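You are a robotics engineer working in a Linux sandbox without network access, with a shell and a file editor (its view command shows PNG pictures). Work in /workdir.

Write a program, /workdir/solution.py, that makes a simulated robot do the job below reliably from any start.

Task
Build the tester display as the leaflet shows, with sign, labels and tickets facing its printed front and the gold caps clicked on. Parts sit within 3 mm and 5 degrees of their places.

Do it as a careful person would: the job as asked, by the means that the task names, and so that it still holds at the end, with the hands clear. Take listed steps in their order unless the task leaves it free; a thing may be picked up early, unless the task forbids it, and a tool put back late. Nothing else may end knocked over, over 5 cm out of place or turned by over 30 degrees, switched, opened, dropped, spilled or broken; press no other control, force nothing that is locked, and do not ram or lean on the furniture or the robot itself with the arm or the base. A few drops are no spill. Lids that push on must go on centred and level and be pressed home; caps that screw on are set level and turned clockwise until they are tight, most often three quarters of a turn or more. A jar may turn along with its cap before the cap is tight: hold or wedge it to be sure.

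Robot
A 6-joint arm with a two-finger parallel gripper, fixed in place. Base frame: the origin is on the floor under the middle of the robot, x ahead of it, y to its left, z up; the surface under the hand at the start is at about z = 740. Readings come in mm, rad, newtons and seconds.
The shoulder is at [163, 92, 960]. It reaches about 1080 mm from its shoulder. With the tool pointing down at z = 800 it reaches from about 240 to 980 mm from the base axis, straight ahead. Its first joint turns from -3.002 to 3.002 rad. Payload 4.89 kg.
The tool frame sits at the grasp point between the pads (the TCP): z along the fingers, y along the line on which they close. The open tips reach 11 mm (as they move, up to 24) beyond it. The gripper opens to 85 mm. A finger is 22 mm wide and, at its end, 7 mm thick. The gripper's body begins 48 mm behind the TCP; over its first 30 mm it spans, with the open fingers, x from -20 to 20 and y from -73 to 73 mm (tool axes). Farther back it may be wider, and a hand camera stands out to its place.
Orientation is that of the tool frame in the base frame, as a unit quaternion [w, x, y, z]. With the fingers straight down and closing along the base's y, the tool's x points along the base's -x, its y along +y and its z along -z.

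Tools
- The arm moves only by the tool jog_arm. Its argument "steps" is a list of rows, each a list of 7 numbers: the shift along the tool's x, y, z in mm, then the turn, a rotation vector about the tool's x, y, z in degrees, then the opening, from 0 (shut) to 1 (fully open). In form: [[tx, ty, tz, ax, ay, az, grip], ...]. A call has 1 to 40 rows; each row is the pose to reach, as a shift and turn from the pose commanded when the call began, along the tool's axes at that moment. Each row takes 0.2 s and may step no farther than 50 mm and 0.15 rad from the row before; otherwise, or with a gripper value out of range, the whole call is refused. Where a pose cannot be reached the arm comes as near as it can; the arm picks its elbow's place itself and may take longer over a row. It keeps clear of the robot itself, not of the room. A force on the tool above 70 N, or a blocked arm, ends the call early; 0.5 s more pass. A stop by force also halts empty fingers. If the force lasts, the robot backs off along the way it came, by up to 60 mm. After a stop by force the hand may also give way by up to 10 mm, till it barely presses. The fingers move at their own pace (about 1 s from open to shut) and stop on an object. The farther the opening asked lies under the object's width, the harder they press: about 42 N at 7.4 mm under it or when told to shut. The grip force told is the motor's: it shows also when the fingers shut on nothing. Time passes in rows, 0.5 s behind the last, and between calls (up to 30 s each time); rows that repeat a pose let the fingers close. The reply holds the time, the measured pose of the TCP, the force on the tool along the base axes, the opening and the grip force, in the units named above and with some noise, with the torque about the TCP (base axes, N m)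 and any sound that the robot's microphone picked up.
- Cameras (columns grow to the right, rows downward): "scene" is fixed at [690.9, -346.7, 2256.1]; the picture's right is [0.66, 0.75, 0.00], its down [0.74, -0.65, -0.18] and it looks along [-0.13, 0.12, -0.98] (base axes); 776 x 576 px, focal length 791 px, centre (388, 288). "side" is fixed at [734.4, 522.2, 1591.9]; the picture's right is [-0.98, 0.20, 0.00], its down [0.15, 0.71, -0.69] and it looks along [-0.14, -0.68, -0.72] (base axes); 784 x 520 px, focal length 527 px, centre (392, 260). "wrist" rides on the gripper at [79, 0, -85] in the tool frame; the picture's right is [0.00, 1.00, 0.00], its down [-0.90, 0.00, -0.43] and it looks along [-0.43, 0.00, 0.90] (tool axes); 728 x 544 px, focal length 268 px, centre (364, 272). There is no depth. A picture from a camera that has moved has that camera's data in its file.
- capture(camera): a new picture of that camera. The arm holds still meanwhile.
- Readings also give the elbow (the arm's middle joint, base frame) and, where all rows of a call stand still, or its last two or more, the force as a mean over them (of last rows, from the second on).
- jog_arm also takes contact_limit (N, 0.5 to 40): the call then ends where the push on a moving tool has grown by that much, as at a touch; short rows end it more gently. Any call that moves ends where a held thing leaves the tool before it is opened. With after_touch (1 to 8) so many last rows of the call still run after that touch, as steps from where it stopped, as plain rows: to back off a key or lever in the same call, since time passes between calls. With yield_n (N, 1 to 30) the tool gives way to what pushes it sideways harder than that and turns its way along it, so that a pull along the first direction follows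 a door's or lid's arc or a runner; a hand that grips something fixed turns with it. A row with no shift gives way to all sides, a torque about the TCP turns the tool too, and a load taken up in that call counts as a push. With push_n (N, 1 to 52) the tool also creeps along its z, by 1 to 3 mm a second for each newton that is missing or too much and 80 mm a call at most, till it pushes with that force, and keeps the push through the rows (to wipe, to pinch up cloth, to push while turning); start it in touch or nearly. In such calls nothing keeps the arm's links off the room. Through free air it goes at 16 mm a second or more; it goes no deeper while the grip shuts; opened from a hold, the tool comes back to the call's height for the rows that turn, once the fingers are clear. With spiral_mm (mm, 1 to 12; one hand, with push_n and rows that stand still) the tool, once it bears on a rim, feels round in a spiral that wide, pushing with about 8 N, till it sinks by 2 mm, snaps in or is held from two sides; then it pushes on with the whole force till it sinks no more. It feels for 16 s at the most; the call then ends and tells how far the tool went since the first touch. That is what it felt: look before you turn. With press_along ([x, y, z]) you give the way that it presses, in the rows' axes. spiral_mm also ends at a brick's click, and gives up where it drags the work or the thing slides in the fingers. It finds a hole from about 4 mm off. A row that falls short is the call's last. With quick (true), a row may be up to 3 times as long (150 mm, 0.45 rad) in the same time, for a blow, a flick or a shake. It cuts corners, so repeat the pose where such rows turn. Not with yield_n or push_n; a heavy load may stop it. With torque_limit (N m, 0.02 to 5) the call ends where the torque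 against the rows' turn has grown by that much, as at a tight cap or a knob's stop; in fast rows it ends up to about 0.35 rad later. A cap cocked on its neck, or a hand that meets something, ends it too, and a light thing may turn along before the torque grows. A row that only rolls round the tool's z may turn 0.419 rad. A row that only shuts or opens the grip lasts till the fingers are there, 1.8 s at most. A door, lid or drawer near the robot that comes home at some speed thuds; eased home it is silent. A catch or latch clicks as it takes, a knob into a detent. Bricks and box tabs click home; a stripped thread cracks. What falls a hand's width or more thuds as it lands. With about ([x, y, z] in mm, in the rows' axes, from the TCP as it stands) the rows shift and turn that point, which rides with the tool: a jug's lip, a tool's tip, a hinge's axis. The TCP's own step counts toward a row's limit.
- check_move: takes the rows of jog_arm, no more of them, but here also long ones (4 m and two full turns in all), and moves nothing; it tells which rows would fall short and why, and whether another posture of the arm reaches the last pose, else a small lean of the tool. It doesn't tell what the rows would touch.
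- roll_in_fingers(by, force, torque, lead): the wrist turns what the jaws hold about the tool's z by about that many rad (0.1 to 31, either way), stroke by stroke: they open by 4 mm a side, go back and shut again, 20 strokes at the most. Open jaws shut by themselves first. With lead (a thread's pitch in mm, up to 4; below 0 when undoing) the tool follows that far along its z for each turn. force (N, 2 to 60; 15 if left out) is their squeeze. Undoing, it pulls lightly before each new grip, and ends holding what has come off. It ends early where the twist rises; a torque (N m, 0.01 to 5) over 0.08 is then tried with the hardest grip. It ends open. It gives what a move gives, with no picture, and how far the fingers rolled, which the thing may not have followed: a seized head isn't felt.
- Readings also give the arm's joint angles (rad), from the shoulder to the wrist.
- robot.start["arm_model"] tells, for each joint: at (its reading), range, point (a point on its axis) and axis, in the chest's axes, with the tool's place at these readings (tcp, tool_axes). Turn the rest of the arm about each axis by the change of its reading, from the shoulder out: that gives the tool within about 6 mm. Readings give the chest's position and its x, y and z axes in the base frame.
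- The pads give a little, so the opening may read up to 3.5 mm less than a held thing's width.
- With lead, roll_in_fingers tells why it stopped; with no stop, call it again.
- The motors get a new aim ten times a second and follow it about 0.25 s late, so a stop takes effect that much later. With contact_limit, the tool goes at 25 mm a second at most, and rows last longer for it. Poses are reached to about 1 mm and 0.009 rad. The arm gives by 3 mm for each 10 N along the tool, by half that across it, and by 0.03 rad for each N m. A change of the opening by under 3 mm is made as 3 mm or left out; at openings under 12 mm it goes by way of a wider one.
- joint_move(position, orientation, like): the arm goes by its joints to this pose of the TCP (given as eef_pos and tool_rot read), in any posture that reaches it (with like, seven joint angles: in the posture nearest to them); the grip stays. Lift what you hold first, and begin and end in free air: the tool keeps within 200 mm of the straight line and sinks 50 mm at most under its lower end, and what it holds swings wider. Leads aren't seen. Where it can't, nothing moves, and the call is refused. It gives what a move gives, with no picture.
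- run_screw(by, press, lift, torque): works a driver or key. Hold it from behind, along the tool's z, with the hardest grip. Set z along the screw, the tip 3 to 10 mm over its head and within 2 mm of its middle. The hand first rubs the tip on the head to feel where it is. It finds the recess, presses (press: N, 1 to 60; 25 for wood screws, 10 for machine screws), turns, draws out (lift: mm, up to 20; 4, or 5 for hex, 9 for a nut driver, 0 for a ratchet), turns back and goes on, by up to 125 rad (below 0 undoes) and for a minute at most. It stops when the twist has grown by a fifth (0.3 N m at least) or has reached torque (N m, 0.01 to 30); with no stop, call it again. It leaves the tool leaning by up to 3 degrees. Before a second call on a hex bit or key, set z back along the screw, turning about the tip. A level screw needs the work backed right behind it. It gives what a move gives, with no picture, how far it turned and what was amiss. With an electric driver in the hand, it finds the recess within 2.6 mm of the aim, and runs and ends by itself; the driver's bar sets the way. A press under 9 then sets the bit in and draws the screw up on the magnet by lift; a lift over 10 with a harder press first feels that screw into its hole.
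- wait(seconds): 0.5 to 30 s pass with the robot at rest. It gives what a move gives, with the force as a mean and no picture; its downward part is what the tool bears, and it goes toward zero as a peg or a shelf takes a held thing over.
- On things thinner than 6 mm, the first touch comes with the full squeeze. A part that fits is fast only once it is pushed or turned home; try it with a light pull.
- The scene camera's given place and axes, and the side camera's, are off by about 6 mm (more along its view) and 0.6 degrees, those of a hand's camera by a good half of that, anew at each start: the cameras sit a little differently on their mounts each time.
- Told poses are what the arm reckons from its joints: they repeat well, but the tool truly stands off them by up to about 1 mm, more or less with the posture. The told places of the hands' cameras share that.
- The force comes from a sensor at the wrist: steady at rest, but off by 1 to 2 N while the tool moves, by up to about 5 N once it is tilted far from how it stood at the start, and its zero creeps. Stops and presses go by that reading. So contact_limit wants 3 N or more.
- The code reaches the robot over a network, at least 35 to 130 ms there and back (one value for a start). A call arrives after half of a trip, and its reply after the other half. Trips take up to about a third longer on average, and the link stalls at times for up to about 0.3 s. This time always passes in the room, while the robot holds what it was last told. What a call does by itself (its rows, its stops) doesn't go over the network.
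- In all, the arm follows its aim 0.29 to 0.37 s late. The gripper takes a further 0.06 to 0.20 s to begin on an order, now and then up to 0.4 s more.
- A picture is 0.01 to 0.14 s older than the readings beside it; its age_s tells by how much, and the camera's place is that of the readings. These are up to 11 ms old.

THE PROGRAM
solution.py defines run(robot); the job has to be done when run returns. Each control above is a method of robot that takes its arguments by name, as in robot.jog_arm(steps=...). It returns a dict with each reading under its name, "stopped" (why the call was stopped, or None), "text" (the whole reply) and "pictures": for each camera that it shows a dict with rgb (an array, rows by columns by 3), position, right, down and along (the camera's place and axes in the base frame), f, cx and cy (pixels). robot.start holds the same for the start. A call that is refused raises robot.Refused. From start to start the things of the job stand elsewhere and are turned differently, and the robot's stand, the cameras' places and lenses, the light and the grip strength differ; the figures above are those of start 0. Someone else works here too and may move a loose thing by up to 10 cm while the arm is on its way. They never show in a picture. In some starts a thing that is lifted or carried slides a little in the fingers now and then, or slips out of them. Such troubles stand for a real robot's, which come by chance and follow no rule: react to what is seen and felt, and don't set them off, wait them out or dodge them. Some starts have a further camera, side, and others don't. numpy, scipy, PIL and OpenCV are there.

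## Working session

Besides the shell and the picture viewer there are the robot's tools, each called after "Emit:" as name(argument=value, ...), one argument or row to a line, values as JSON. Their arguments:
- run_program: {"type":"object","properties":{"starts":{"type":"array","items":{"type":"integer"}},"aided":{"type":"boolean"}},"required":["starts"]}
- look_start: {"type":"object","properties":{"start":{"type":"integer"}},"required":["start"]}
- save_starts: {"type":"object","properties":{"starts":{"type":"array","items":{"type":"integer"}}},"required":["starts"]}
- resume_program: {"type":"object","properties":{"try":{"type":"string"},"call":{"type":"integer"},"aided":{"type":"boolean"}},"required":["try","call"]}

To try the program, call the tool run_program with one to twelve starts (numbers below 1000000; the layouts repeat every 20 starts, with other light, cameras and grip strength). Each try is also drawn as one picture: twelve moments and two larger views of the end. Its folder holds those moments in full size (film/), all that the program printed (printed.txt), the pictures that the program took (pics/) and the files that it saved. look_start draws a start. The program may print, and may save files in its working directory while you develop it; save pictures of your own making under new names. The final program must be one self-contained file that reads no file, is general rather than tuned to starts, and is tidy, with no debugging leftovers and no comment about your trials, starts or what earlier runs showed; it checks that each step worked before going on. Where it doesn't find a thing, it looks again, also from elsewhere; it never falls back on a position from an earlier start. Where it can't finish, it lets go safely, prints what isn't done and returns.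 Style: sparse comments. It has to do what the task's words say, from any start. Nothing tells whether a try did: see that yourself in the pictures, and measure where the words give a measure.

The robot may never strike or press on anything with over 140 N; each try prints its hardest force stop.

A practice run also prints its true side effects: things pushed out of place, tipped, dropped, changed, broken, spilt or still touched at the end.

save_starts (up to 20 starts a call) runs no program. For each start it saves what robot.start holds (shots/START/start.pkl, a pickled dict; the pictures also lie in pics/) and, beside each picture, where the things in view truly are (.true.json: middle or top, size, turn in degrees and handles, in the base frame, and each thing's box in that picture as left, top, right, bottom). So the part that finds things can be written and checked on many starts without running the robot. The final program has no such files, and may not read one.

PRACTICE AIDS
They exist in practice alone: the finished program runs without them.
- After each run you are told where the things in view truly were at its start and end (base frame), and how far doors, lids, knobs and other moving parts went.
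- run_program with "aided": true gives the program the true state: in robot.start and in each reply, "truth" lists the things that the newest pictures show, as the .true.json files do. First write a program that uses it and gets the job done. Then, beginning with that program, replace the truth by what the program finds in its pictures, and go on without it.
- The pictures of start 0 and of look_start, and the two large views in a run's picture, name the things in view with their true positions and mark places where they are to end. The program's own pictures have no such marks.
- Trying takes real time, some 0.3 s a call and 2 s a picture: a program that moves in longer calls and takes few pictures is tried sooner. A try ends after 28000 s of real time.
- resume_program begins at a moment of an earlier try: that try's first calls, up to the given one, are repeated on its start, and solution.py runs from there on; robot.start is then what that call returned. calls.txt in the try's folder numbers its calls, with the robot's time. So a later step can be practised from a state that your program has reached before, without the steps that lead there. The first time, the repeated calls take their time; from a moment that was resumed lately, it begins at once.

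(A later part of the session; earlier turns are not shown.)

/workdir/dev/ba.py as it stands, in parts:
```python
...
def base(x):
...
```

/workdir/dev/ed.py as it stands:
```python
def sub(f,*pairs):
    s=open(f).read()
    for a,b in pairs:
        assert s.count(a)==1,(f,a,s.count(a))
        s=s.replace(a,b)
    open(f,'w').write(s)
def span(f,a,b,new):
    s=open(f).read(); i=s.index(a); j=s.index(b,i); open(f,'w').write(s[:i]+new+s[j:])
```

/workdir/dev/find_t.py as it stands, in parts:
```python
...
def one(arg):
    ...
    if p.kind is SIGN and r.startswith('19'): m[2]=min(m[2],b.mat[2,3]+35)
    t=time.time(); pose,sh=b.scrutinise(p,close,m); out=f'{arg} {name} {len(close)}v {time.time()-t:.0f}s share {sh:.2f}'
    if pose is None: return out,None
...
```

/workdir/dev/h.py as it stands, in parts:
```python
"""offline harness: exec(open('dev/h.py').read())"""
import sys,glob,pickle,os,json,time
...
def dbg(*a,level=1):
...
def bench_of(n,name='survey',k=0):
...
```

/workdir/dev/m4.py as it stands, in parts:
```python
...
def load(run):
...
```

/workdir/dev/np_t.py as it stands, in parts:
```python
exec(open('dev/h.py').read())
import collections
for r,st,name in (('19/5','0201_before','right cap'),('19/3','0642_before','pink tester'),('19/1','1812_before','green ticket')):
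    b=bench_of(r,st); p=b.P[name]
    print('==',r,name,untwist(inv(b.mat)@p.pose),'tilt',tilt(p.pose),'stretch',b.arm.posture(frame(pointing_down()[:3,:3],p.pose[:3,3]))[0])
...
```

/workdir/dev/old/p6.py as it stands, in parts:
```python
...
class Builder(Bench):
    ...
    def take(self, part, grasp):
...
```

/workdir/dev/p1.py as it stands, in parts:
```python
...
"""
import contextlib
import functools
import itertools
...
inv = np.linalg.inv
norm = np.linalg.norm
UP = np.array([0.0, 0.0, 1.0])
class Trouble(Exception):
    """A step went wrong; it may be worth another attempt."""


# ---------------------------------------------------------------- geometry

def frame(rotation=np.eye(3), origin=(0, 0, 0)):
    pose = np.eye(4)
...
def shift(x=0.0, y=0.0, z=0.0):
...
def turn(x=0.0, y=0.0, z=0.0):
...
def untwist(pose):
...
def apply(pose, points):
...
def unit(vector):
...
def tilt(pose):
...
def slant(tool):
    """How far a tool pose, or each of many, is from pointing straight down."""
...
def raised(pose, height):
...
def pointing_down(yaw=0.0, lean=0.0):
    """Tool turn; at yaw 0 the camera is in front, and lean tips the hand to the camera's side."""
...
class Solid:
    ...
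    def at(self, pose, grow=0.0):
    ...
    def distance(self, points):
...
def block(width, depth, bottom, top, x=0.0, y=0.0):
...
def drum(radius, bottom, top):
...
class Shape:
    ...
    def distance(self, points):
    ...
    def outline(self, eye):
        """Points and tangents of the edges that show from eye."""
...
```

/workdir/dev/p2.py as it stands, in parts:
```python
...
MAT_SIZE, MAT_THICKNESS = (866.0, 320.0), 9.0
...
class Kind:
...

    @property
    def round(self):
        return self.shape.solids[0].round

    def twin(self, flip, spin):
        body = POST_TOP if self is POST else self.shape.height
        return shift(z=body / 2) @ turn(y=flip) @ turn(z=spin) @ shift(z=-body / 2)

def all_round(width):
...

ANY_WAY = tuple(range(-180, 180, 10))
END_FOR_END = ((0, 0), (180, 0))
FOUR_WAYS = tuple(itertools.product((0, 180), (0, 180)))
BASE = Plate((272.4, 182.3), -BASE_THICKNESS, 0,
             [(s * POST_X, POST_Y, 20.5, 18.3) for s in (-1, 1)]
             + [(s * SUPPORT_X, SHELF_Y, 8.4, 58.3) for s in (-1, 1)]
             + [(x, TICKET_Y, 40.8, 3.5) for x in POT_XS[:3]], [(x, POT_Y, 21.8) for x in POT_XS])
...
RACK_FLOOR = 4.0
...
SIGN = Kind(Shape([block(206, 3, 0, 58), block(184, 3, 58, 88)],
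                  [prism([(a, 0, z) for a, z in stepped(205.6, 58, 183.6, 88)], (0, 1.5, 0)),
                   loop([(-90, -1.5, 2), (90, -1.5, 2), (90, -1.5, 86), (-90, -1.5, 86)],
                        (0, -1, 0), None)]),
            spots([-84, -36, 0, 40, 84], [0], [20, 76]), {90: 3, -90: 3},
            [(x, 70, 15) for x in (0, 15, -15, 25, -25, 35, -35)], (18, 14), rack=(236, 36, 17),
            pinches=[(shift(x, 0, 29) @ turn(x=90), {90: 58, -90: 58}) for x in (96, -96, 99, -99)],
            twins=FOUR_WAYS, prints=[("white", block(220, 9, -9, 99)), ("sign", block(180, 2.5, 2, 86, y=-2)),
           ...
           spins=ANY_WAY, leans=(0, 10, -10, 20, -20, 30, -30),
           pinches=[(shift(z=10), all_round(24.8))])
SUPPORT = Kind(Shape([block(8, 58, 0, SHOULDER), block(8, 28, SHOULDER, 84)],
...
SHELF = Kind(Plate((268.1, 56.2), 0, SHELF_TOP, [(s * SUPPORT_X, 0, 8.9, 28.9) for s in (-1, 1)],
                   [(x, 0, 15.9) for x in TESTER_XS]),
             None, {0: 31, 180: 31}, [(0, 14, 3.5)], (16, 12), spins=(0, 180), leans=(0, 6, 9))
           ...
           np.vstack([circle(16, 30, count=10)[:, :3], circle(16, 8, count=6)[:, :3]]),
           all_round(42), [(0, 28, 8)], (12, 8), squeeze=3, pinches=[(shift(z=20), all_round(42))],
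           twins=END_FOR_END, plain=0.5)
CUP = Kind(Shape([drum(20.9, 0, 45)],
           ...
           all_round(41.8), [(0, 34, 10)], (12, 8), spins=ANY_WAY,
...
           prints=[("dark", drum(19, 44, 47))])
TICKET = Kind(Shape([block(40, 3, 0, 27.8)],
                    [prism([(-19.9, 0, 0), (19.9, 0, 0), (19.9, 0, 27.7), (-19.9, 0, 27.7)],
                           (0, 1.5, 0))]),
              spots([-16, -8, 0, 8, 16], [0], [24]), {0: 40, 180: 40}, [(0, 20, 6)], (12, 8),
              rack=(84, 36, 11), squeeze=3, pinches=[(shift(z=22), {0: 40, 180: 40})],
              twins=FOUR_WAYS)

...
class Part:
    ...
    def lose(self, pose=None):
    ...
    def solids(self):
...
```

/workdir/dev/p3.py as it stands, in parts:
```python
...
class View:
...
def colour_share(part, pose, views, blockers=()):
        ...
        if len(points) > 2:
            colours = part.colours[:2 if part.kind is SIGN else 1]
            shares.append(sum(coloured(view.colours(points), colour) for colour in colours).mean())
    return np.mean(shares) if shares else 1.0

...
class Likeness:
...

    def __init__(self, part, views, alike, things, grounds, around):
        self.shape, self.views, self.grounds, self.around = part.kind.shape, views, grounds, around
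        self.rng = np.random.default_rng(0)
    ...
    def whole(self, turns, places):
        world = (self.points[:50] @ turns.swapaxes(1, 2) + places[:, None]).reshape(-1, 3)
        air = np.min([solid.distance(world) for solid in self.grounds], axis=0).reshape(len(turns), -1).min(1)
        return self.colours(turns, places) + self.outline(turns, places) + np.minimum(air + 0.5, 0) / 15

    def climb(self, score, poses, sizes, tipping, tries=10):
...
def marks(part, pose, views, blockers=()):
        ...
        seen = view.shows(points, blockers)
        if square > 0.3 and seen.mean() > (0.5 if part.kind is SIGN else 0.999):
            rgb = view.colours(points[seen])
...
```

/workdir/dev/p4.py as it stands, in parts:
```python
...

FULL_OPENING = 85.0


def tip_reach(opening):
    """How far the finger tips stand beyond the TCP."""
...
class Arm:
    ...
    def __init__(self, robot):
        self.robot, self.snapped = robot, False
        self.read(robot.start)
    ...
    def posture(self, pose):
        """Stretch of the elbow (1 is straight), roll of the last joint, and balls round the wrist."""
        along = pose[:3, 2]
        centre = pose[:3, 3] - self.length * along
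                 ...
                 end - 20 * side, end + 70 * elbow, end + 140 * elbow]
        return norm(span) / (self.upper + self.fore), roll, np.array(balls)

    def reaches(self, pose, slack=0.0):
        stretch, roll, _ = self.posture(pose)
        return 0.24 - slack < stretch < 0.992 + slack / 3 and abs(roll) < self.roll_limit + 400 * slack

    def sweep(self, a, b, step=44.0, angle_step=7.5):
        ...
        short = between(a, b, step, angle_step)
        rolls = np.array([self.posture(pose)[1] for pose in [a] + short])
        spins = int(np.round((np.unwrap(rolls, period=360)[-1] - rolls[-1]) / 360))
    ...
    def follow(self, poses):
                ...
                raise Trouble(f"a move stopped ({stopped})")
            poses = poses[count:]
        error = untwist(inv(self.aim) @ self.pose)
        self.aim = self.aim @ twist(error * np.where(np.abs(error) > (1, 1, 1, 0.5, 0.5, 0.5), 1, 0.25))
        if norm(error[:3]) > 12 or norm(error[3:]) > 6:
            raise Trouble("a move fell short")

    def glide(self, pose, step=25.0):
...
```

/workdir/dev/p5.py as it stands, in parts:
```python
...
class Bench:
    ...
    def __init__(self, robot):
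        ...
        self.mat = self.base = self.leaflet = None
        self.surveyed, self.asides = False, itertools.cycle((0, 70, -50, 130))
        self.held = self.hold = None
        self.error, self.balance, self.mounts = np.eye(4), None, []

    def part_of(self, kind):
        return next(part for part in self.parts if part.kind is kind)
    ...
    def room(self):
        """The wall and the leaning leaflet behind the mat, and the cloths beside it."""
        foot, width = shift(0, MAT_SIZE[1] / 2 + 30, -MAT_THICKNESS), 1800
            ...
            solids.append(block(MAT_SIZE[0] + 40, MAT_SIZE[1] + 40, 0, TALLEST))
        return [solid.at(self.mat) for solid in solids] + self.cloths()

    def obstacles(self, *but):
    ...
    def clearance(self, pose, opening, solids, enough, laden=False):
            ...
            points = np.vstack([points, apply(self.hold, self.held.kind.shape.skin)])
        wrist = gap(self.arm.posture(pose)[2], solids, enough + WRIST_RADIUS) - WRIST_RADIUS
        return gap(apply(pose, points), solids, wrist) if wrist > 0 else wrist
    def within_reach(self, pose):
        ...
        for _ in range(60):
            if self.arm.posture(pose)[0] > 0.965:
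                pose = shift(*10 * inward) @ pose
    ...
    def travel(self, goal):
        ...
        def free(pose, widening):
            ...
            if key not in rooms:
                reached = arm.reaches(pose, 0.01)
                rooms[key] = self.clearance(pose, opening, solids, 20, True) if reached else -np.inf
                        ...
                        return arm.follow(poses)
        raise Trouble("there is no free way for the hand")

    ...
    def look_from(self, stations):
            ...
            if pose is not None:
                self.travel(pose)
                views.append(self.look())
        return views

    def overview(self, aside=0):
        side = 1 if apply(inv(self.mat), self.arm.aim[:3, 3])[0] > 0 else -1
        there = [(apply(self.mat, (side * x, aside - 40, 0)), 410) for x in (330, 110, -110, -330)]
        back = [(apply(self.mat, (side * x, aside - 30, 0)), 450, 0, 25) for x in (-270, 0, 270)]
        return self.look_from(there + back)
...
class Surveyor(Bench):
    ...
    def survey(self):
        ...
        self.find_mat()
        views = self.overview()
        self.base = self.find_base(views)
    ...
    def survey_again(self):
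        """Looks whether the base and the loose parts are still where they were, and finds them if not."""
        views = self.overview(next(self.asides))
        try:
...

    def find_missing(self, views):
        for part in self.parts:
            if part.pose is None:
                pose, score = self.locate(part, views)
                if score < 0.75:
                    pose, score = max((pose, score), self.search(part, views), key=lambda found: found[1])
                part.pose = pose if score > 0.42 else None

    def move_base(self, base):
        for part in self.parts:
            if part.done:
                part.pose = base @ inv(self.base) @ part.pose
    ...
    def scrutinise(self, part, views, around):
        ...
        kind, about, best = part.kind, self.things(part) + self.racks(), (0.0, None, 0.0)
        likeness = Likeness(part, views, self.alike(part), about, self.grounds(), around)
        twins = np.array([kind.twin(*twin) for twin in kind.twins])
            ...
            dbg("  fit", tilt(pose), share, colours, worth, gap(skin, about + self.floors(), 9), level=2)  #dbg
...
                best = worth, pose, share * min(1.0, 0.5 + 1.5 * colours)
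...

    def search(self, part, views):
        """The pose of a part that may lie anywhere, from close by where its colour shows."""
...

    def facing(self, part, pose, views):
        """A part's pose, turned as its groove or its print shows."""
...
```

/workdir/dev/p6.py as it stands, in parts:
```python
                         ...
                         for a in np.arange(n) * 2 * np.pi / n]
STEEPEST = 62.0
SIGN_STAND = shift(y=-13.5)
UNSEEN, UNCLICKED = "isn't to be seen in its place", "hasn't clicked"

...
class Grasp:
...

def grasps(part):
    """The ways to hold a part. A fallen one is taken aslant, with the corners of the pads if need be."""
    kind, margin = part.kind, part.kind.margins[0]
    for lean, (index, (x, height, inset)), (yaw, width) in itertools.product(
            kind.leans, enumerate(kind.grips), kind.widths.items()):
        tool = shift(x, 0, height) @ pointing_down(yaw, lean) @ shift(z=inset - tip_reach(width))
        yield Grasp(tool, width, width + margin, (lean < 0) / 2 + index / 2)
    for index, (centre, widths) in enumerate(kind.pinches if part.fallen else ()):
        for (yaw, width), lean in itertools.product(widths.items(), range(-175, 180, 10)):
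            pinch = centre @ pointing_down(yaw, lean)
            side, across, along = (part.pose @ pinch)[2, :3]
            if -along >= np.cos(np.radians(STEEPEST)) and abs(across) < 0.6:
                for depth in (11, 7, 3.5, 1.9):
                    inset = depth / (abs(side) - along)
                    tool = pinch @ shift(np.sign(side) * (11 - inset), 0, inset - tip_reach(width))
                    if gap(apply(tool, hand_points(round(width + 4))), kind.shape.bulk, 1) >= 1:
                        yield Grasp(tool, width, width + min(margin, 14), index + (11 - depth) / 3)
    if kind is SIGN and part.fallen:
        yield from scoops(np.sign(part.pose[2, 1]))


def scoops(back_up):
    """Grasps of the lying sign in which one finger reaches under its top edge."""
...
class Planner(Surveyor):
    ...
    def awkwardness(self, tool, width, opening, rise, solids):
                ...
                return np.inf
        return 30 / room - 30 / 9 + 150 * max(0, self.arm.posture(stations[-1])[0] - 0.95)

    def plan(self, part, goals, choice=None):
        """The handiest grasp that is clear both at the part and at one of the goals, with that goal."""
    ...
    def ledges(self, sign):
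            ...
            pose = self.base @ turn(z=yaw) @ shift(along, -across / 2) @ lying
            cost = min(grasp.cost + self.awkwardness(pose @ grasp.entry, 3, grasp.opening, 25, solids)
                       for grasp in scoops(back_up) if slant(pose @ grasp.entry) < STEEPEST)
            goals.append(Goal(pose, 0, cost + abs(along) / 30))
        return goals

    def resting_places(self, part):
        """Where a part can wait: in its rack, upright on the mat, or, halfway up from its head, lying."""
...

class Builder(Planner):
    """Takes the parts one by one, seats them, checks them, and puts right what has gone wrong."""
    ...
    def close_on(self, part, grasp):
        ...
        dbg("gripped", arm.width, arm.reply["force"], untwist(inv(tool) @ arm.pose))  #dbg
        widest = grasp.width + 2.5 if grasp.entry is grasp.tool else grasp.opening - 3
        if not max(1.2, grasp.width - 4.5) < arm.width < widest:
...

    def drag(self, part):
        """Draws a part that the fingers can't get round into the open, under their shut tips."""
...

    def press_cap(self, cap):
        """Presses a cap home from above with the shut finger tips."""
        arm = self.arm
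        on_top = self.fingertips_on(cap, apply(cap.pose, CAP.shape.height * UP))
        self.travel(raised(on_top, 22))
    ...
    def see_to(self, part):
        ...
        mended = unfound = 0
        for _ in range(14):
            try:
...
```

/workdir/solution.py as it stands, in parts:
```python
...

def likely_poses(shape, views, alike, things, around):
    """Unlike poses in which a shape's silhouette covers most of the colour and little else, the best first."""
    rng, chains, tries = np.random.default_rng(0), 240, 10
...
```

```bash
cd /workdir; cat > /tmp/q.py <<'EOF'
import glob,re,numpy as np,pickle
for d in sorted(glob.glob('runs/01[5789]_*')):
    try: T=open(d+'/texts.txt').read()
    except: continue
    Q=np.array([eval(q) for q in re.findall(r'joint angles: (.*)',T)])
    i=np.argsort(Q[:,0])[:1][0]
    s=int(d.split('start')[1]); st=pickle.load(open(f'shots/{s%20}/start.pkl','rb'))
    print(d[5:],Q[i].round(2),len(re.findall('out of reach',T)),np.round(st['arm_model']['point'][0]),end=' | ')
    print()
EOF
python3 /tmp/q.py | head -40
```

```text
015_start0 [-1.66 -0.79  0.    2.34  1.85  1.24 -0.83] 0 [60.  0.  0.] | 
015_start1 [-1.54  0.08  0.    2.4   2.48  1.56 -2.32] 0 [60.  0.  0.] | 
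015_start2 [-1.66 -0.58  0.    2.28  1.98  1.24 -0.83] 0 [60.  0.  0.] | 
015_start3 [-1.64 -0.56  0.    2.27  2.01  1.25 -0.81] 0 [60.  0.  0.] | 
015_start4 [-1.36 -0.15  0.    2.04  2.26  1.34 -0.53] 0 [60.  0.  0.] | 
015_start5 [-1.56 -0.22  0.    2.08  2.19  1.27 -0.73] 0 [60.  0.  0.] | 
015_start7 [-1.54  0.08  0.    2.39  2.47  1.57 -2.33] 0 [60.  0.  0.] | 
015_start8 [-1.01  0.3   0.    1.41  1.71  1.57 -0.22] 0 [60.  0.  0.] | 
017_start10 [-1.46  0.19  0.    2.26  2.45  1.57 -0.68] 0 [60.  0.  0.] | 
017_start11 [-1.69 -0.58  0.    2.28  1.99  1.23 -0.86] 0 [60.  0.  0.] | 
017_start13 [-1.63  0.14  0.    2.33  2.46  1.57 -0.85] 0 [60.  0.  0.] | 
017_start14 [-1.22 -0.44  0.    2.24  2.2   1.39 -0.4 ] 0 [60.  0.  0.] | 
017_start15 [-1.65 -0.57  0.    2.28  2.    1.24 -0.81] 0 [60.  0.  0.] | 
017_start16 [-1.36 -0.77  0.    2.36  1.97  1.34 -0.53] 0 [60.  0.  0.] | 
017_start17 [-1.47 -0.64  0.    2.31  2.02  1.3  -0.64] 0 [60.  0.  0.] | 
017_start18 [-1.35 -0.12  0.    2.02  2.27  1.34 -0.52] 0 [60.  0.  0.] | 
017_start21 [-1.54  0.09  0.    2.39  2.48  1.57 -0.77] 0 [60.  0.  0.] | 
017_start22 [-1.63  0.13  0.    2.34  2.47  1.57 -0.85] 0 [60.  0.  0.] | 
017_start28 [-1.36  0.46  0.    1.96  2.38  1.14 -1.65] 0 [60.  0.  0.] | 
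017_start9 [-1.2   0.23  0.    2.21  2.44  1.57 -0.42] 0 [60.  0.  0.] | 
018_start0 [-1.67 -0.8   0.    2.35  1.84  1.24 -0.83] 0 [60.  0.  0.] | 
018_start14 [-1.36  0.16  0.    2.31  2.46  1.57 -0.58] 0 [60.  0.  0.] | 
018_start18 [-1.35 -0.12  0.    2.02  2.27  1.35 -0.52] 0 [60.  0.  0.] | 
018_start21 [-1.62  0.24  0.    2.13  2.74  1.19 -0.77] 0 [60.  0.  0.] | 
018_start28 [-1.24  0.47  0.    1.94  2.45  1.4  -1.34] 0 [60.  0.  0.] | 
018_start7 [-1.52 -0.59  0.    2.29  2.03  1.27 -0.73] 0 [60.  0.  0.] | 
019_start1 [-1.83 -0.27  0.    2.51  2.52  1.12 -0.98] 0 [60.  0.  0.] | 
019_start2 [-1.66 -0.59  0.    2.28  1.98  1.24 -0.83] 0 [60.  0.  0.] | 
019_start3 [-2.05 -0.55  0.    2.58  2.2   1.07 -1.22] 5 [60.  0.  0.] | 
019_start4 [-1.42 -0.25  0.    2.11  2.22  1.32 -0.58] 0 [60.  0.  0.] | 
019_start5 [-1.91  0.09  0.    2.19  2.52  1.1  -1.07] 3 [60.  0.  0.] | 
019_start6 [-1.41  0.13  0.    1.88  1.67  1.15 -2.26] 0 [60.  0.  0.] | 
```

View /workdir/start0/pics/000_side.png

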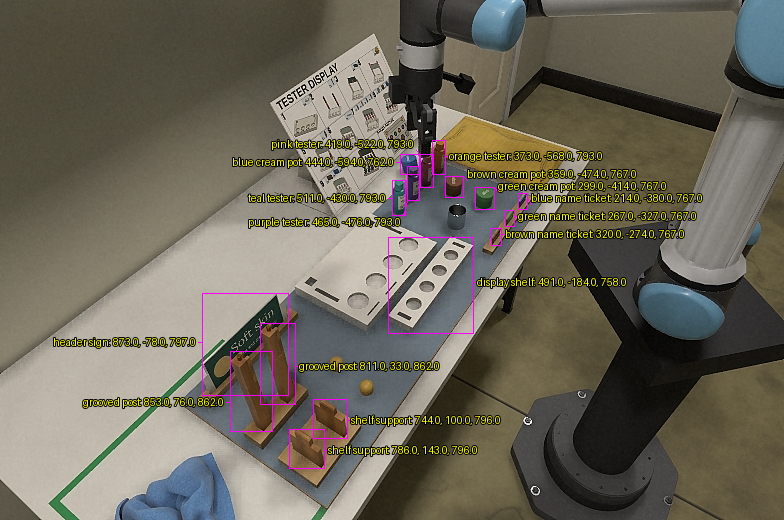

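```bash
cd /workdir; grep -E '^. #(12[1-9]|13[0-9]|14[0-9]|15[0-2]) ' runs/019_start2/dbg.txt | grep -v -E 'likely|  fit|again|located' | cut -c1-190 | tail -22; grep -A8 -E "^#148 " runs/019_start2/texts.txt | cut -c1-200; ls runs/019_start2/states | tail -4
```

```text
2 #139 t=352 c=83   jog 28 {} [ 0.28  0.15  0.27  0.14 -0.22  0.16] [0.50 -2.50 -0.60] 85.30 0.00 None 
2 #140 t=352 c=83  travel 0.12 85 18 [-123.46 -143.37  203.16] [18.00 18.00]
2 #141 t=356 c=83   jog 18 {} [-0.03  0.04 -0.33 -0.06  0.12  0.17] [0.40 -0.50 -1.60] 85.30 0.10 None 
2 #143 t=366 c=92   jog 1 {} [-0.02  0.03 -0.24 -0.05  0.09  0.13] [0.30 -0.90 -1.30] 85.30 0.00 None 
1 #143 t=366 c=92 no plan sign 1
1 #143 t=366 c=98 plan sign width 58 slants 19.33 5.00 yaw -0.00 goal None [ 63.   6.  28. -69.  69. -69.] 25.37
2 #144 t=374 c=98   jog 1 {} [-0.02  0.03 -0.24 -0.05  0.09  0.13] [0.60 -0.40 -1.20] 72.00 0.00 None 
2 #144 t=374 c=99  travel 0.12 85 27 [-201.31  180.23   54.15] [18.00 18.00]
2 #145 t=381 c=99   jog 27 {} [ 0.25  0.63 -0.11 -0.14  0.03 -0.16] [0.40 -0.10 -0.70] 72.00 0.10 None 
1 #146 t=381 c=99 hover [ 4.8   0.28 -0.66 -0.02 -1.64 -0.56] 0.31
1 #146 t=381 c=99 TROUBLE the sign isn't where it was
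2 #147 t=384 c=99   jog 3 {'contact_limit': 10} [ 1.01  1.75  1.35  0.3  -0.07  0.03] [0.40 -0.30 -1.30] 72.00 0.10 None 
2 #148 t=385 c=99   jog 1 {} [ 0.93  1.82  1.37  0.3  -0.07  0.03] [0.20 -0.30 -1.20] 85.30 0.10 None 
1 #148 t=385 c=109 TROUBLE there is no free way for the hand
2 #149 t=397 c=109   jog 1 {} [ 0.93  1.82  1.37  0.3  -0.07  0.03] [0.40 -0.50 -1.10] 85.30 0.00 None 
1 #149 t=397 c=120 TROUBLE there is no free way for the hand
2 #150 t=408 c=120   jog 1 {} [ 0.93  1.82  1.37  0.3  -0.07  0.03] [0.10 -0.30 -1.30] 85.30 0.10 None 
1 #150 t=408 c=130 TROUBLE there is no free way for the hand
2 #151 t=420 c=130   jog 1 {} [ 0.93  1.82  1.37  0.3  -0.07  0.03] [0.10 -0.40 -1.10] 85.30 0.10 None 
1 #151 t=420 c=141 TROUBLE there is no free way for the hand
2 #152 t=432 c=141   jog 1 {} [ 0.93  1.82  1.37  0.3  -0.07  0.03] [0.30 -0.40 -1.20] 85.30 0.00 None 
1 #152 t=432 c=150 TROUBLE there is no free way for the hand
#148 time: 385.0
eef_pos: [845.7, -267.6, 845.4]
tool_rot: [-0.1, -0.408, 0.898, 0.132]
force: [0.2, -0.3, -1.2]
mean force: [0.2, -0.24, -1.08]
moment: [0.07, 0.11, -0.03]
width: 85.3
grip_force: 0.1
joint angles: [-0.49, 1.381, 0.0, 0.019, 1.068, 1.569, -1.346]
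0120_searched_sign.pkl
0131_searched_sign.pkl
0142_searched_sign.pkl
0143_before_sign.pkl
```

```bash
cd /workdir
cat > /tmp/e.py <<'EOF'
exec(open('/workdir/dev/ed.py').read())
P1,P2,P3,P4,P5,P6=('/workdir/dev/p%d.py'%i for i in range(1,7))
sub(P1,("import contextlib\n","import collections\nimport contextlib\n"))
sub(P4,("FULL_OPENING = 85.0\n",'''FULL_OPENING = 85.0
# The elbow's stretch (1 is straight), the first and the last joint's angles, and balls round the wrist.
Posture = collections.namedtuple("Posture", "stretch swing roll balls")
'''),
('''        """Stretch of the elbow (1 is straight), roll of the last joint, and balls round the wrist."""
''',''),
("return norm(span) / (self.upper + self.fore), roll, np.array(balls)","return Posture(norm(span) / (self.upper + self.fore), np.degrees(swing), roll, np.array(balls))"),
("""        stretch, roll, _ = self.posture(pose)
        return 0.24 - slack < stretch < 0.992 + slack / 3 and abs(roll) < self.roll_limit + 400 * slack
""","""        stretch, swing, roll, balls = self.posture(pose)
        return (0.24 - slack < stretch < 0.992 + slack / 3 and abs(roll) < self.roll_limit + 400 * slack
                and swing > -103 - 200 * slack and all(slack or norm(balls[2] - ball) > 50 for ball in self.barred))
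"""),
("self.posture(pose)[1] for","self.posture(pose).roll for"),
("self.robot, self.snapped = robot, False","self.robot, self.snapped, self.barred = robot, False, []"),
("""            poses = poses[count:]
""","""            short = untwist(inv(self.aim) @ self.pose)
            if norm(short[:3]) > 12 or norm(short[3:]) > 6:
                self.aim = self.pose
                self.barred.append(self.posture(poses[-1]).balls[2])
                raise Trouble("a move fell short")
            poses = poses[count:]
"""),
("""        if norm(error[:3]) > 12 or norm(error[3:]) > 6:
            raise Trouble("a move fell short")
""",""))
sub(P5,("self.arm.posture(pose)[2]","self.arm.posture(pose).balls"),("self.arm.posture(pose)[0]","self.arm.posture(pose).stretch"),
("reached = arm.reaches(pose, 0.01)","reached = arm.reaches(pose, 0.01) or norm((pose - start)[:3, 3]) < 40"),
("""        return [solid.at(self.mat) for solid in solids] + self.cloths()
""","""        stand = [drum(200, -999, -110).at(shift(*self.arm.shoulder)), drum(120, -110, 90).at(shift(*self.arm.shoulder))]
        return [solid.at(self.mat) for solid in solids] + self.cloths() + stand
"""),
("The wall and the leaning leaflet behind the mat, and the cloths beside it.","The wall and the leaning leaflet behind the mat, the cloths beside it, and the robot's stand."),
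("""                self.travel(pose)
                views.append(self.look())
""","""                try:
                    self.travel(pose)
                except Trouble as trouble:
                    if "stopped" in str(trouble):
                        raise
                    continue
                views.append(self.look())
"""),
("views = self.overview(next(self.asides))","views = self.overview()"),
("itertools.cycle((0, 70, -50, 130))","itertools.cycle((70, -50, 130))"))
span(P5,"    def find_missing(self","    def move_base(",'''    def find_missing(self, views):
        for part in self.parts:
            if part.pose is None:
                part.pose = self.search(part, views)
        if any(part.pose is None for part in self.parts):
            views = views + self.overview(next(self.asides))
            for part in self.parts:
                if part.pose is None:
                    part.pose = self.search(part, views)

''')
span(P5,"    def search(self","    def facing(",'''    def look_closely(self, part, point):
        views = self.look_round(point, 150 + part.kind.shape.radius)
        dbg_state(self, "searched " + part.name, middle=point, close=len(views))  #dbg
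        return self.scrutinise(part, views, point) if len(views) > 1 else (None, 0.0)

    def whereabouts(self, part, views):
        """Places at which a part's colour shows in views from afar, the likeliest first."""
        alike = self.alike(part)
        hiding = self.grounds() + self.room()
        hiding += [solid.at(np.eye(4), 2) for solid in self.things(part, BASE) + self.racks()]
        floors = self.grounds() + self.racks() + [s for p in self.standing_about() if p.kind is SHELF for s in p.solids()]
        images = [np.max([evidence(view, colour, alike[colour]) for colour in part.own_colours], axis=0)
                  for view in views]
        near = self.base[:3, 3] if part.last_seen is None else part.last_seen
        return blobs(part.kind.shape, views, images, self.mat, hiding, floors, near)

    def search(self, part, views):
        """The pose of a part that may stand or lie anywhere, or None."""
        upright, score = self.locate(part, views)
        places = [apply(upright, part.kind.shape.middle)] if score > 0.42 else []
        places += self.whereabouts(part, views)[:3]
        if part.last_seen is not None:
            places.append(np.r_[part.last_seen[:2], self.base[2, 3]])
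        best = (upright, score - 0.15)
        for i, place in enumerate(places):
            if all(norm(place - other) > 0.6 * part.kind.shape.radius for other in places[:i]):
                best = max(best, self.look_closely(part, place), key=lambda found: found[1])
                if best[1] > 0.65:
                    break
        return best[0] if best[1] > 0.5 else None

''')
sub(P2,("""    @property
    def fallen(self):""","""    @property
    def own_colours(self):
        return (self.colour, "white") if self.kind is SIGN else (self.colour,)

    @property
    def fallen(self):"""))
sub(P3,("""            colours = part.colours[:2 if part.kind is SIGN else 1]
            shares.append(sum(coloured(view.colours(points), colour) for colour in colours).mean())
""","""            shares.append(sum(coloured(view.colours(points), colour) for colour in part.own_colours).mean())
"""),
("(0.5 if part.kind is SIGN else 0.999)","(0.5 if part.kind in (SIGN, TICKET) else 0.999)"),
("""        world = (self.points[:50] @ turns.swapaxes(1, 2) + places[:, None]).reshape(-1, 3)
        air = np.min([solid.distance(world) for solid in self.grounds], axis=0).reshape(len(turns), -1).min(1)
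        return self.colours(turns, places) + self.outline(turns, places) + np.minimum(air + 0.5, 0) / 15
""","""        return self.colours(turns, places) + self.outline(turns, places)
"""),
("""alike, things, grounds, around):
        self.shape, self.views, self.grounds, self.around = part.kind.shape, views, grounds, around""","""alike, things, around):
        self.shape, self.views, self.around = part.kind.shape, views, around"""))
sub(P5,("about, self.grounds(), around)","about, around)"),
("if -4.5 < gap(skin, about + self.floors(), 9) < 4 and worth > best[0]:","if gap(skin, about + self.floors(), 9) < 4 and gap(skin, self.floors(), 0) > -3 and worth > best[0]:"))
sub(P6,("self.arm.posture(stations[-1])[0]","self.arm.posture(stations[-1]).stretch"))
EOF
python3 /tmp/e.py; export OMP_NUM_THREADS=1 OPENBLAS_NUM_THREADS=1; python3 dev/find_t.py 19/5:609 19/5:895 19/5:200 19/5:554 19/5:840 19/5:230 18/21:395 19/3:641 19/1:1627 19/5:1701 19/1:1408 19/4:274 19/3:1815 19/3:117| cut -c1-150 | head -70
```

```text
19/5:609 right cap 5v 4s share 0.82 tilt 89 at [  7. 104.  38.]
19/5:895 right cap 5v 4s share 0.85 tilt 119 at [ -9. 133.  38.]
19/5:200 right cap 3v 2s share 0.79 tilt 88 at [157.  86.  13.]
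19/5:554 right cap 4v 3s share 0.83 tilt 88 at [17. 93. 39.]
19/5:840 right cap 5v 4s share 0.80 tilt 121 at [ -8. 129.  38.]
19/5:230 right cap 4v 3s share 0.71 tilt 89 at [162.  40.  13.]
18/21:395 right cap 5v 4s share 0.73 tilt 88 at [-214. -101.   13.]
19/3:641 pink tester 4v 6s share 0.73 tilt 89 true 90 err [0.1 0.2 0.2]
19/1:1627 green pot 5v 4s share 0.85 tilt 0 true 0 err [ 0.8  0.8 -0.2]
19/5:1701 steel cup 4v 7s share 0.86 tilt 90 at [ 95. -65.  21.]
19/1:1408 right support 5v 5s share 0.66 tilt 80 true 80 err [ 0.1  1.  -0.5]
19/4:274 left support 5v 5s share 0.80 tilt 90 true 90 err [-0.5  1.   0.1]
19/3:1815 brown ticket 5v 5s share 0.80 tilt 11 true 12 err [ 0.4 -0.1 -0.3]
19/3:117 sign 5v 13s share 0.86 tilt 89 true 90 err [ 0.2 -0.1  0.7]
```

```bash
cd /workdir; cat > /tmp/e.py <<'EOF'
exec(open('/workdir/dev/ed.py').read())
P1,P2,P3,P4,P5,P6=('/workdir/dev/p%d.py'%i for i in range(1,7))
sub(P1,('''    """A step went wrong; it may be worth another attempt."""
''','''    """A step went wrong; it may be worth another attempt."""


class NoWay(Trouble):
    """The hand can't get where it is to go."""
'''))
sub(P4,('raise Trouble("a move fell short")','raise NoWay("a move fell short")'))
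sub(P5,('raise Trouble("there is no free way','raise NoWay("there is no free way'),
("""                try:
                    self.travel(pose)
                except Trouble as trouble:
                    if "stopped" in str(trouble):
                        raise
                    continue
                views.append(self.look())
""","""                with contextlib.suppress(NoWay):
                    self.travel(pose)
                    views.append(self.look())
"""),
("""        views = self.look_round(point, 150 + part.kind.shape.radius)
        dbg_state""","""        views, part.doubted = self.look_round(point, 150 + part.kind.shape.radius), True
        dbg_state"""),
("""        places = [apply(upright, part.kind.shape.middle)] if score > 0.42 else []
        places += self.whereabouts(part, views)[:3]
""","""        places = self.whereabouts(part, views)[:3]
        if score > 0.42:
            part.pose = upright
            places.insert(0, apply(upright, part.kind.shape.middle))
"""))
sub(P2,("""pinches=[(shift(z=10), all_round(24.8))])""","""pinches=[(shift(z=10), all_round(24.8)), end_to_end(11.7, 23.4)])"""),
("""pinches=[(shift(z=20), all_round(42))],
           twins=END_FOR_END, plain=0.5)""","""twins=END_FOR_END, plain=0.5,
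           pinches=[(shift(z=20), all_round(42)), end_to_end(18, 36)])"""),
("""           pinches=[(shift(z=24), all_round(41.8))], twins=END_FOR_END, plain=0.5,
           prints=""","""           pinches=[(shift(z=24), all_round(41.8))], twins=END_FOR_END, plain=0.5,
           prints="""),
("""squeeze=3, pinches=[(shift(z=22), {0: 40, 180: 40})],
              twins=FOUR_WAYS)""","""squeeze=3, twins=FOUR_WAYS,
              pinches=[(shift(z=22), {0: 40, 180: 40}), (shift(z=14), {0: 40, 180: 40}), end_to_end(13.9, 27.8)])"""),
("[(shift(x, 0, 29) @ turn(x=90), {90: 58, -90: 58}) for x in (96, -96, 99, -99)]","[end_to_end(29, 58, x) for x in (96, -96, 99, -99)]"),
("""ANY_WAY = tuple""","""def end_to_end(middle, length, x=0.0):
    return shift(x, 0, middle) @ turn(x=90), {90: length, -90: length}


ANY_WAY = tuple"""))
span(P6,"def grasps(part):","def scoops(",'''def grasps(part):
    """The ways to hold a part. A fallen one is taken aslant, with the corners of the pads if need be."""
    kind, margin = part.kind, part.kind.margins[0]
    for lean, (index, (x, height, inset)), (yaw, width) in itertools.product(
            kind.leans, enumerate(kind.grips), kind.widths.items()):
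        tool = shift(x, 0, height) @ pointing_down(yaw, lean) @ shift(z=inset - tip_reach(width))
        yield Grasp(tool, width, width + margin, (lean < 0) / 2 + index / 2)
    for index, (centre, widths) in enumerate(kind.pinches if tilt(part.pose) > 6 else ()):
        for (yaw, width), lean in itertools.product(widths.items(), np.arange(-180, 180, 7.5)):
            pinch = centre @ pointing_down(yaw, lean)
            side, across, along = (part.pose @ pinch)[2, :3]
            if -along >= np.cos(np.radians(STEEPEST)) and abs(across) < (0.3 if kind.round else 0.6):
                for inset, aside in PAD_SPOTS:
                    tool = pinch @ shift(np.sign(side) * (11 - aside), 0, inset - tip_reach(width))
                    if gap(apply(tool, hand_points(round(width + 4))), kind.shape.bulk, 1) >= 1:
                        cost = index + (11 - inset) / 4 + (11 - aside) / 10
                        yield Grasp(tool, width, width + min(margin, 14), cost)
    if kind is SIGN and part.fallen:
        yield from scoops(np.sign(part.pose[2, 1]))


''')
sub(P6,("STEEPEST = 62.0\n","""STEEPEST = 62.0
PAD_SPOTS = ((11, 11), (7, 7), (4.5, 8), (3, 3), (1.7, 11), (1.35, 1.35))  # from a pad's end and lower side
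"""),
("""            cost = min(grasp.cost + self.awkwardness(pose @ grasp.entry, 3, grasp.opening, 25, solids)
                       for grasp in scoops(back_up) if slant(pose @ grasp.entry) < STEEPEST)
            goals.append(Goal(pose, 0, cost + abs(along) / 30))
""","""            goals.append(Goal(pose, 0, self.ease(pose, scoops(back_up), solids) + abs(along) / 30))
"""),
("""    def plan(self, part, goals, choice=None):""","""    def ease(self, pose, choice, solids):
        \"\"\"The cost of the handiest of some grasps on a part in a pose.\"\"\"
        lowest = np.inf
        options = [(grasp.cost + slant(pose @ grasp.entry) / 16, grasp) for grasp in choice
                   if slant(pose @ grasp.entry) < STEEPEST]
        for cost, grasp in sorted(options, key=lambda option: option[0]):
            if cost < lowest:
                lowest = min(lowest, cost + self.awkwardness(pose @ grasp.entry, grasp.width, grasp.opening, 25, solids))
        return lowest

    def plan(self, part, goals, choice=None):"""))
span(P6,"    def resting_places(self","class Builder(",'''    def beds(self, part, spots):
        """Where a fallen part can lie on the mat, the cheaper the more room there is to stand it up."""
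        shape, up, solids = part.kind.shape, part.pose[2, :3], self.obstacles(part)
        upper = np.degrees(np.arctan2(up[0], -up[1])) * part.kind.round
        sides = [turn(x=-90) @ turn(z=spin - upper) @ shift(*-shape.middle) for spin in (0, 90, 180, 270)]
        heights = [-apply(side, shape.skin)[:, 2].min() for side in sides]
        sides = [raised(side, height) for side, height in zip(sides, heights)
                 if height < 1.2 * min(heights) and side[2, :3] @ up > -0.3 + 0.6 * (abs(up[2]) < 0.5)]
        goals = []
        for spot, yaw in itertools.product(spots, range(-180, 180, 30)):
            bed = spot @ turn(z=yaw)
            tools = [bed @ shift(0, shape.height / 3, 12) @ pointing_down(*hand) @ shift(z=-tip_reach(40))
                     for hand in ((0, -35), (180, 45))]
            cost = 40 + sum(min(12, self.awkwardness(tool, 40, 60, 30, solids)) for tool in tools)
            goals += [Goal(bed @ side, 0, cost) for side in sides]
        return goals

    def resting_places(self, part):
        """Where a part can wait: in its rack, upright on the mat or, if it has fallen, lying more handily."""
        kind, spots = part.kind, self.free_spots(part)
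        goals = self.beds(part, spots) if part.fallen else []
        if kind is SIGN and part.fallen:
            goals += self.ledges(part)
        if part.home is not None:
            goals += [Goal(part.home @ turn(z=spin), kind.rack[2] - RACK_FLOOR, spin / 90) for spin in (0, 180)]
        for (rank, spot), yaw in itertools.product(enumerate(spots), range(-180, 180, 30)):
            cost = 4 + rank + abs(yaw) / (100 if part.fallen else 15)
            goals.append(Goal(spot @ turn(z=yaw), 0, cost + 20 * (kind in (SIGN, TICKET))))
        racks, others = self.racks(), self.things(part, BASE)
        base = [BASE.solids[0].at(self.base)]
        return [goal for goal in goals if gap(skin := apply(goal.pose, kind.shape.skin), others, 1) >= 1
                and (goal.depth or gap(skin, others + racks, 4) >= 4 and gap(skin + 5 * UP, base, 4) >= 4)]

    def next_move(self, part):
        """A grasp and a goal: the part's own place or, failing that, one from which it is handier to take."""
        found, choice = None, list(grasps(part))
        if part.kind is SIGN and tilt(part.pose) > 8:
            found = self.plan(part, [Goal(self.base @ SIGN_STAND, spin=0)], choice)
        elif not (part.fallen and part.kind.round):
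            found = self.plan(part, [Goal(self.target(part) @ turn(z=spin), part.depth, spin=spin)
                                     for spin in part.kind.spins], choice)
        goals = [] if found else self.resting_places(part)
        return self.plan(part, goals, choice) if goals else found

    def fingertips_at(self, part, point, stroke=np.zeros(3)):
        """The handiest pose in which the shut finger tips come down to a point and can make a stroke."""
        solids, options = self.obstacles(part, BASE) + [BASE.solids[0].at(raised(self.base, -2))], []
        for lean, yaw in itertools.product(range(0, 51, 10), range(-180, 180, 30)):
            tool = frame((self.base @ pointing_down(yaw, lean))[:3, :3])
            tool = shift(*point - apply(tool, (10 * (lean > 0), 0, tip_reach(0)))) @ tool
            cost = max(self.awkwardness(shift(*share * stroke) @ tool, 0, 0, 25, solids) for share in (0, 0.5, 1))
            if gap(apply(raised(tool, 4), hand_points(0)), part.solids(), 1) >= 1:
                options.append((cost + lean / 8 + abs(yaw) / 200, tool))
        cost, tool = min(options, key=lambda option: option[0], default=(np.inf, None))
        if cost == np.inf:
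            raise NoWay(f"the hand can't get at the {part.name}")
        return tool

    def nudges(self, part):
        """Strokes that bring a part into the open, the best first: from where, by how much, whether on its top."""
        shape, solids, options = part.kind.shape, self.obstacles(part), []
        middle, skin = apply(part.pose, shape.middle), apply(part.pose, shape.skin)
        fence = solids + [block(2000, 200, -99, 99, 0, -MAT_SIZE[1] / 2 - 100).at(self.mat)]
        choice = [grasp for grasp in grasps(part) if slant(part.pose @ grasp.entry) < 25][::1 + 2 * part.kind.round]

        def outside(way, distance):
            points = middle + np.arange(0, shape.radius + 20, 0.5)[:, None] * way
            return points[np.argmax(shape.distance(apply(inv(part.pose), points)) > distance)]

        for angle, length in itertools.product(range(0, 360, 20), (20, 50)):
            way = turn(z=angle)[:3, 0]
            rooms = [gap(skin + share * length * way + 2.5 * UP, fence, 25) for share in (0, 0.3, 0.65, 1)]
            if min(rooms) > min(rooms[0], 2) - 0.7:
                cost = min(20, self.ease(shift(*length * way) @ part.pose, choice, solids)) - rooms[-1] / 5
                cost += self.rng.uniform(0, 3)
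                options.append((cost, np.r_[outside(-way, 17)[:2], skin[:, 2].min() + 1], (length + 6) * way, False))
                rolls = part.kind.round and part.fallen and abs(way @ part.pose[:3, 2]) < 0.5
                if rolls or skin[:, 2].min() > self.mat[2, 3] + 3:
                    options.append((cost + 2, outside(UP, 0), length * way, True))
        return [option[1:] for option in sorted(options, key=lambda option: option[0])]


''')
span(P6,"    def drag(self","    def press_cap(",'''    def nudge(self, part):
        """Pushes or rolls a part that the fingers can't get round into the open, with their shut tips."""
        arm = self.arm
        for point, stroke, on_top in self.nudges(part):
            with contextlib.suppress(NoWay):
                tool = self.fingertips_at(part, point, stroke)
                break
        else:
            raise Trouble(f"the hand can't get at the {part.name}")
        dbg("nudge", apply(inv(self.mat), point), stroke @ self.mat[:3, :3], on_top, slant(tool))  #dbg
        arm.grip(0)
        self.travel(raised(tool, 22))
        touched = arm.advance(-25 * UP, 3, 3)
        if on_top:
            arm.press(4, stroke)
        else:
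            arm.settle(raised(arm.pose, 0.6 * touched))
            arm.advance(stroke, 7)
            arm.glide(shift(*25 * UP - 3 * unit(stroke)) @ arm.aim, 10)
        part.pose = shift(*stroke) @ part.pose

    def move(self, part):
        """Takes a part to its place, or a step nearer to that."""
        found = self.approach(part, self.next_move)
        if found is None:
            self.nudge(part)
        else:
            grasp, goal = found
            self.close_on(part, grasp)
            self.lift()
            if goal.spin is not None:
                return self.install(part, goal.spin)
            if not self.set_down(goal):
                self.put_away()
        pose, share = self.look_closely(part, apply(part.pose, part.kind.shape.middle))
        if share > 0.6:
            part.pose = pose
        else:
            part.lose()

''')
sub(P6,("self.fingertips_on(cap,","self.fingertips_at(cap,"),
("widest = grasp.width + 2.5 if","widest = grasp.width + 1.5 if"),
("        for _ in range(14):","        for _ in range(20):"))
sub(P5,("        self.error, self.balance, self.mounts = np.eye(4), None, []\n","        self.error, self.balance, self.mounts = np.eye(4), None, []\n        self.rng = np.random.default_rng(0)\n"))
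EOF
python3 /tmp/e.py; cat > dev/np_t.py <<'EOF'
exec(open('dev/h.py').read())
A=sys.argv[1:] or ['19/5:201:right_cap','19/3:642:pink_tester','19/1:1812:green_ticket','19/3:1753:brown_ticket','19/3:1816:brown_ticket']
for a in A:
    r,n,name=a.split(':'); b=bench_of(r,f'{int(n):04d}_before'); p=b.P[name.replace('_',' ')]
    print('==',a,untwist(inv(b.mat)@p.pose),'tilt',round(tilt(p.pose)))
    for k in range(4):
        t=time.time(); f=b.next_move(p); print(f'  {time.time()-t:.0f}s')
        if not f:
            for pt,st,top in b.nudges(p):
                try: tool=b.fingertips_at(p,pt,st); break
                except NoWay: pass
            else: print('  STUCK'); break
            print('  nudge',apply(inv(b.mat),pt).round(),(st@b.mat[:3,:3]).round(),top,round(slant(tool)),f'{time.time()-t:.0f}s'); p.pose=shift(*st)@p.pose
        elif f[1].spin is not None: break
        else: p.pose=f[1].pose
EOF
python3 dev/np_t.py | cut -c1-200; for k in post cap support tester pot cup ticket shelf; do echo -n "$k: "; cat runs/01[789]*/dbg.txt | awk -v k=$k '/ plan /{on=index($0," "k" width"); split($0,a,"width "); w=a[2]+0} /gripped/&&on{split($0,g,"gripped "); printf "%.1f\n", g[2]-w}' | sort -n | sed -n '1p;$p' | tr '\n' ' '; echo; done
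```

```text
== 19/5:201:right_cap [165.64  94.15  12.21  33.97 -83.64  32.92] tilt 89
plan right cap width 24.80 slants 12.78 13.49 yaw -0.74 goal None [-220.  -28.   12.   70.  -68.   68.] 46.66
  3s
plan right cap width 24.80 slants 45.01 45.00 yaw -0.00 goal None [-220. -100.    0.   -0.   -0.   90.] 15.84
  1s
plan right cap width 24.80 slants 0.00 0.00 yaw -80.00 goal 90 [102. 137. 218.   0.  -0.  90.] 0.96
  0s
== 19/3:642:pink_tester [ 205.56   79.4    14.83 -111.32   16.84 -108.09] tilt 90
plan pink tester width 30 slants 17.18 17.28 yaw 1.03 goal None [-140.  -57.   15.   55.  -88.   88.] 49.23
  7s
plan pink tester width 30 slants 50.14 40.00 yaw 60.00 goal None [-160. -100.    0.   -0.   -0.    0.] 13.59
  2s
plan pink tester width 30 slants 0.00 0.00 yaw 70.00 goal 0 [-88.  87.  80.   0.  -0.   0.] 0.78
  0s
== 19/1:1812:green_ticket [ 66.71 -58.58   1.5  -90.     0.41  -0.41] tilt 90
no plan green ticket 1
plan green ticket width 40 slants 0.00 0.00 yaw 30.00 goal None [287. -32.   2. -88. -23.  23.] 43.86
  1s
plan green ticket width 40 slants 45.00 45.00 yaw 0.00 goal 0 [-102.  -12.   18.    0.   -0.   -0.] 14.18
  0s
== 19/3:1753:brown_ticket [ 36.59 -25.68  27.56 -89.97   2.56  -2.56] tilt 90
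no plan brown ticket 1
plan brown ticket width 40 slants 0.00 0.00 yaw 60.00 goal None [-128. -107.    2.  -81.  -47.   47.] 48.46
  1s
plan brown ticket width 40 slants 52.50 37.50 yaw 0.00 goal 0 [ 25. -12.  18.   0.   0.  -0.] 13.14
  0s
== 19/3:1816:brown_ticket [ 38.45 -31.77  -0.27 -10.71   0.17  -0.51] tilt 11
plan brown ticket width 40 slants 3.21 7.50 yaw 0.00 goal 0 [ 25. -12.  18.   0.   0.  -0.] 19.30
  0s
post: -0.1 0.1 
cap: -3.2 3.7 
support: -0.1 0.1 
tester: -0.6 0.1 
pot: -1.3 0.0 
cup: -1.8 0.1 
ticket: 0.0 0.0 
shelf: -0.6 0.3 
```

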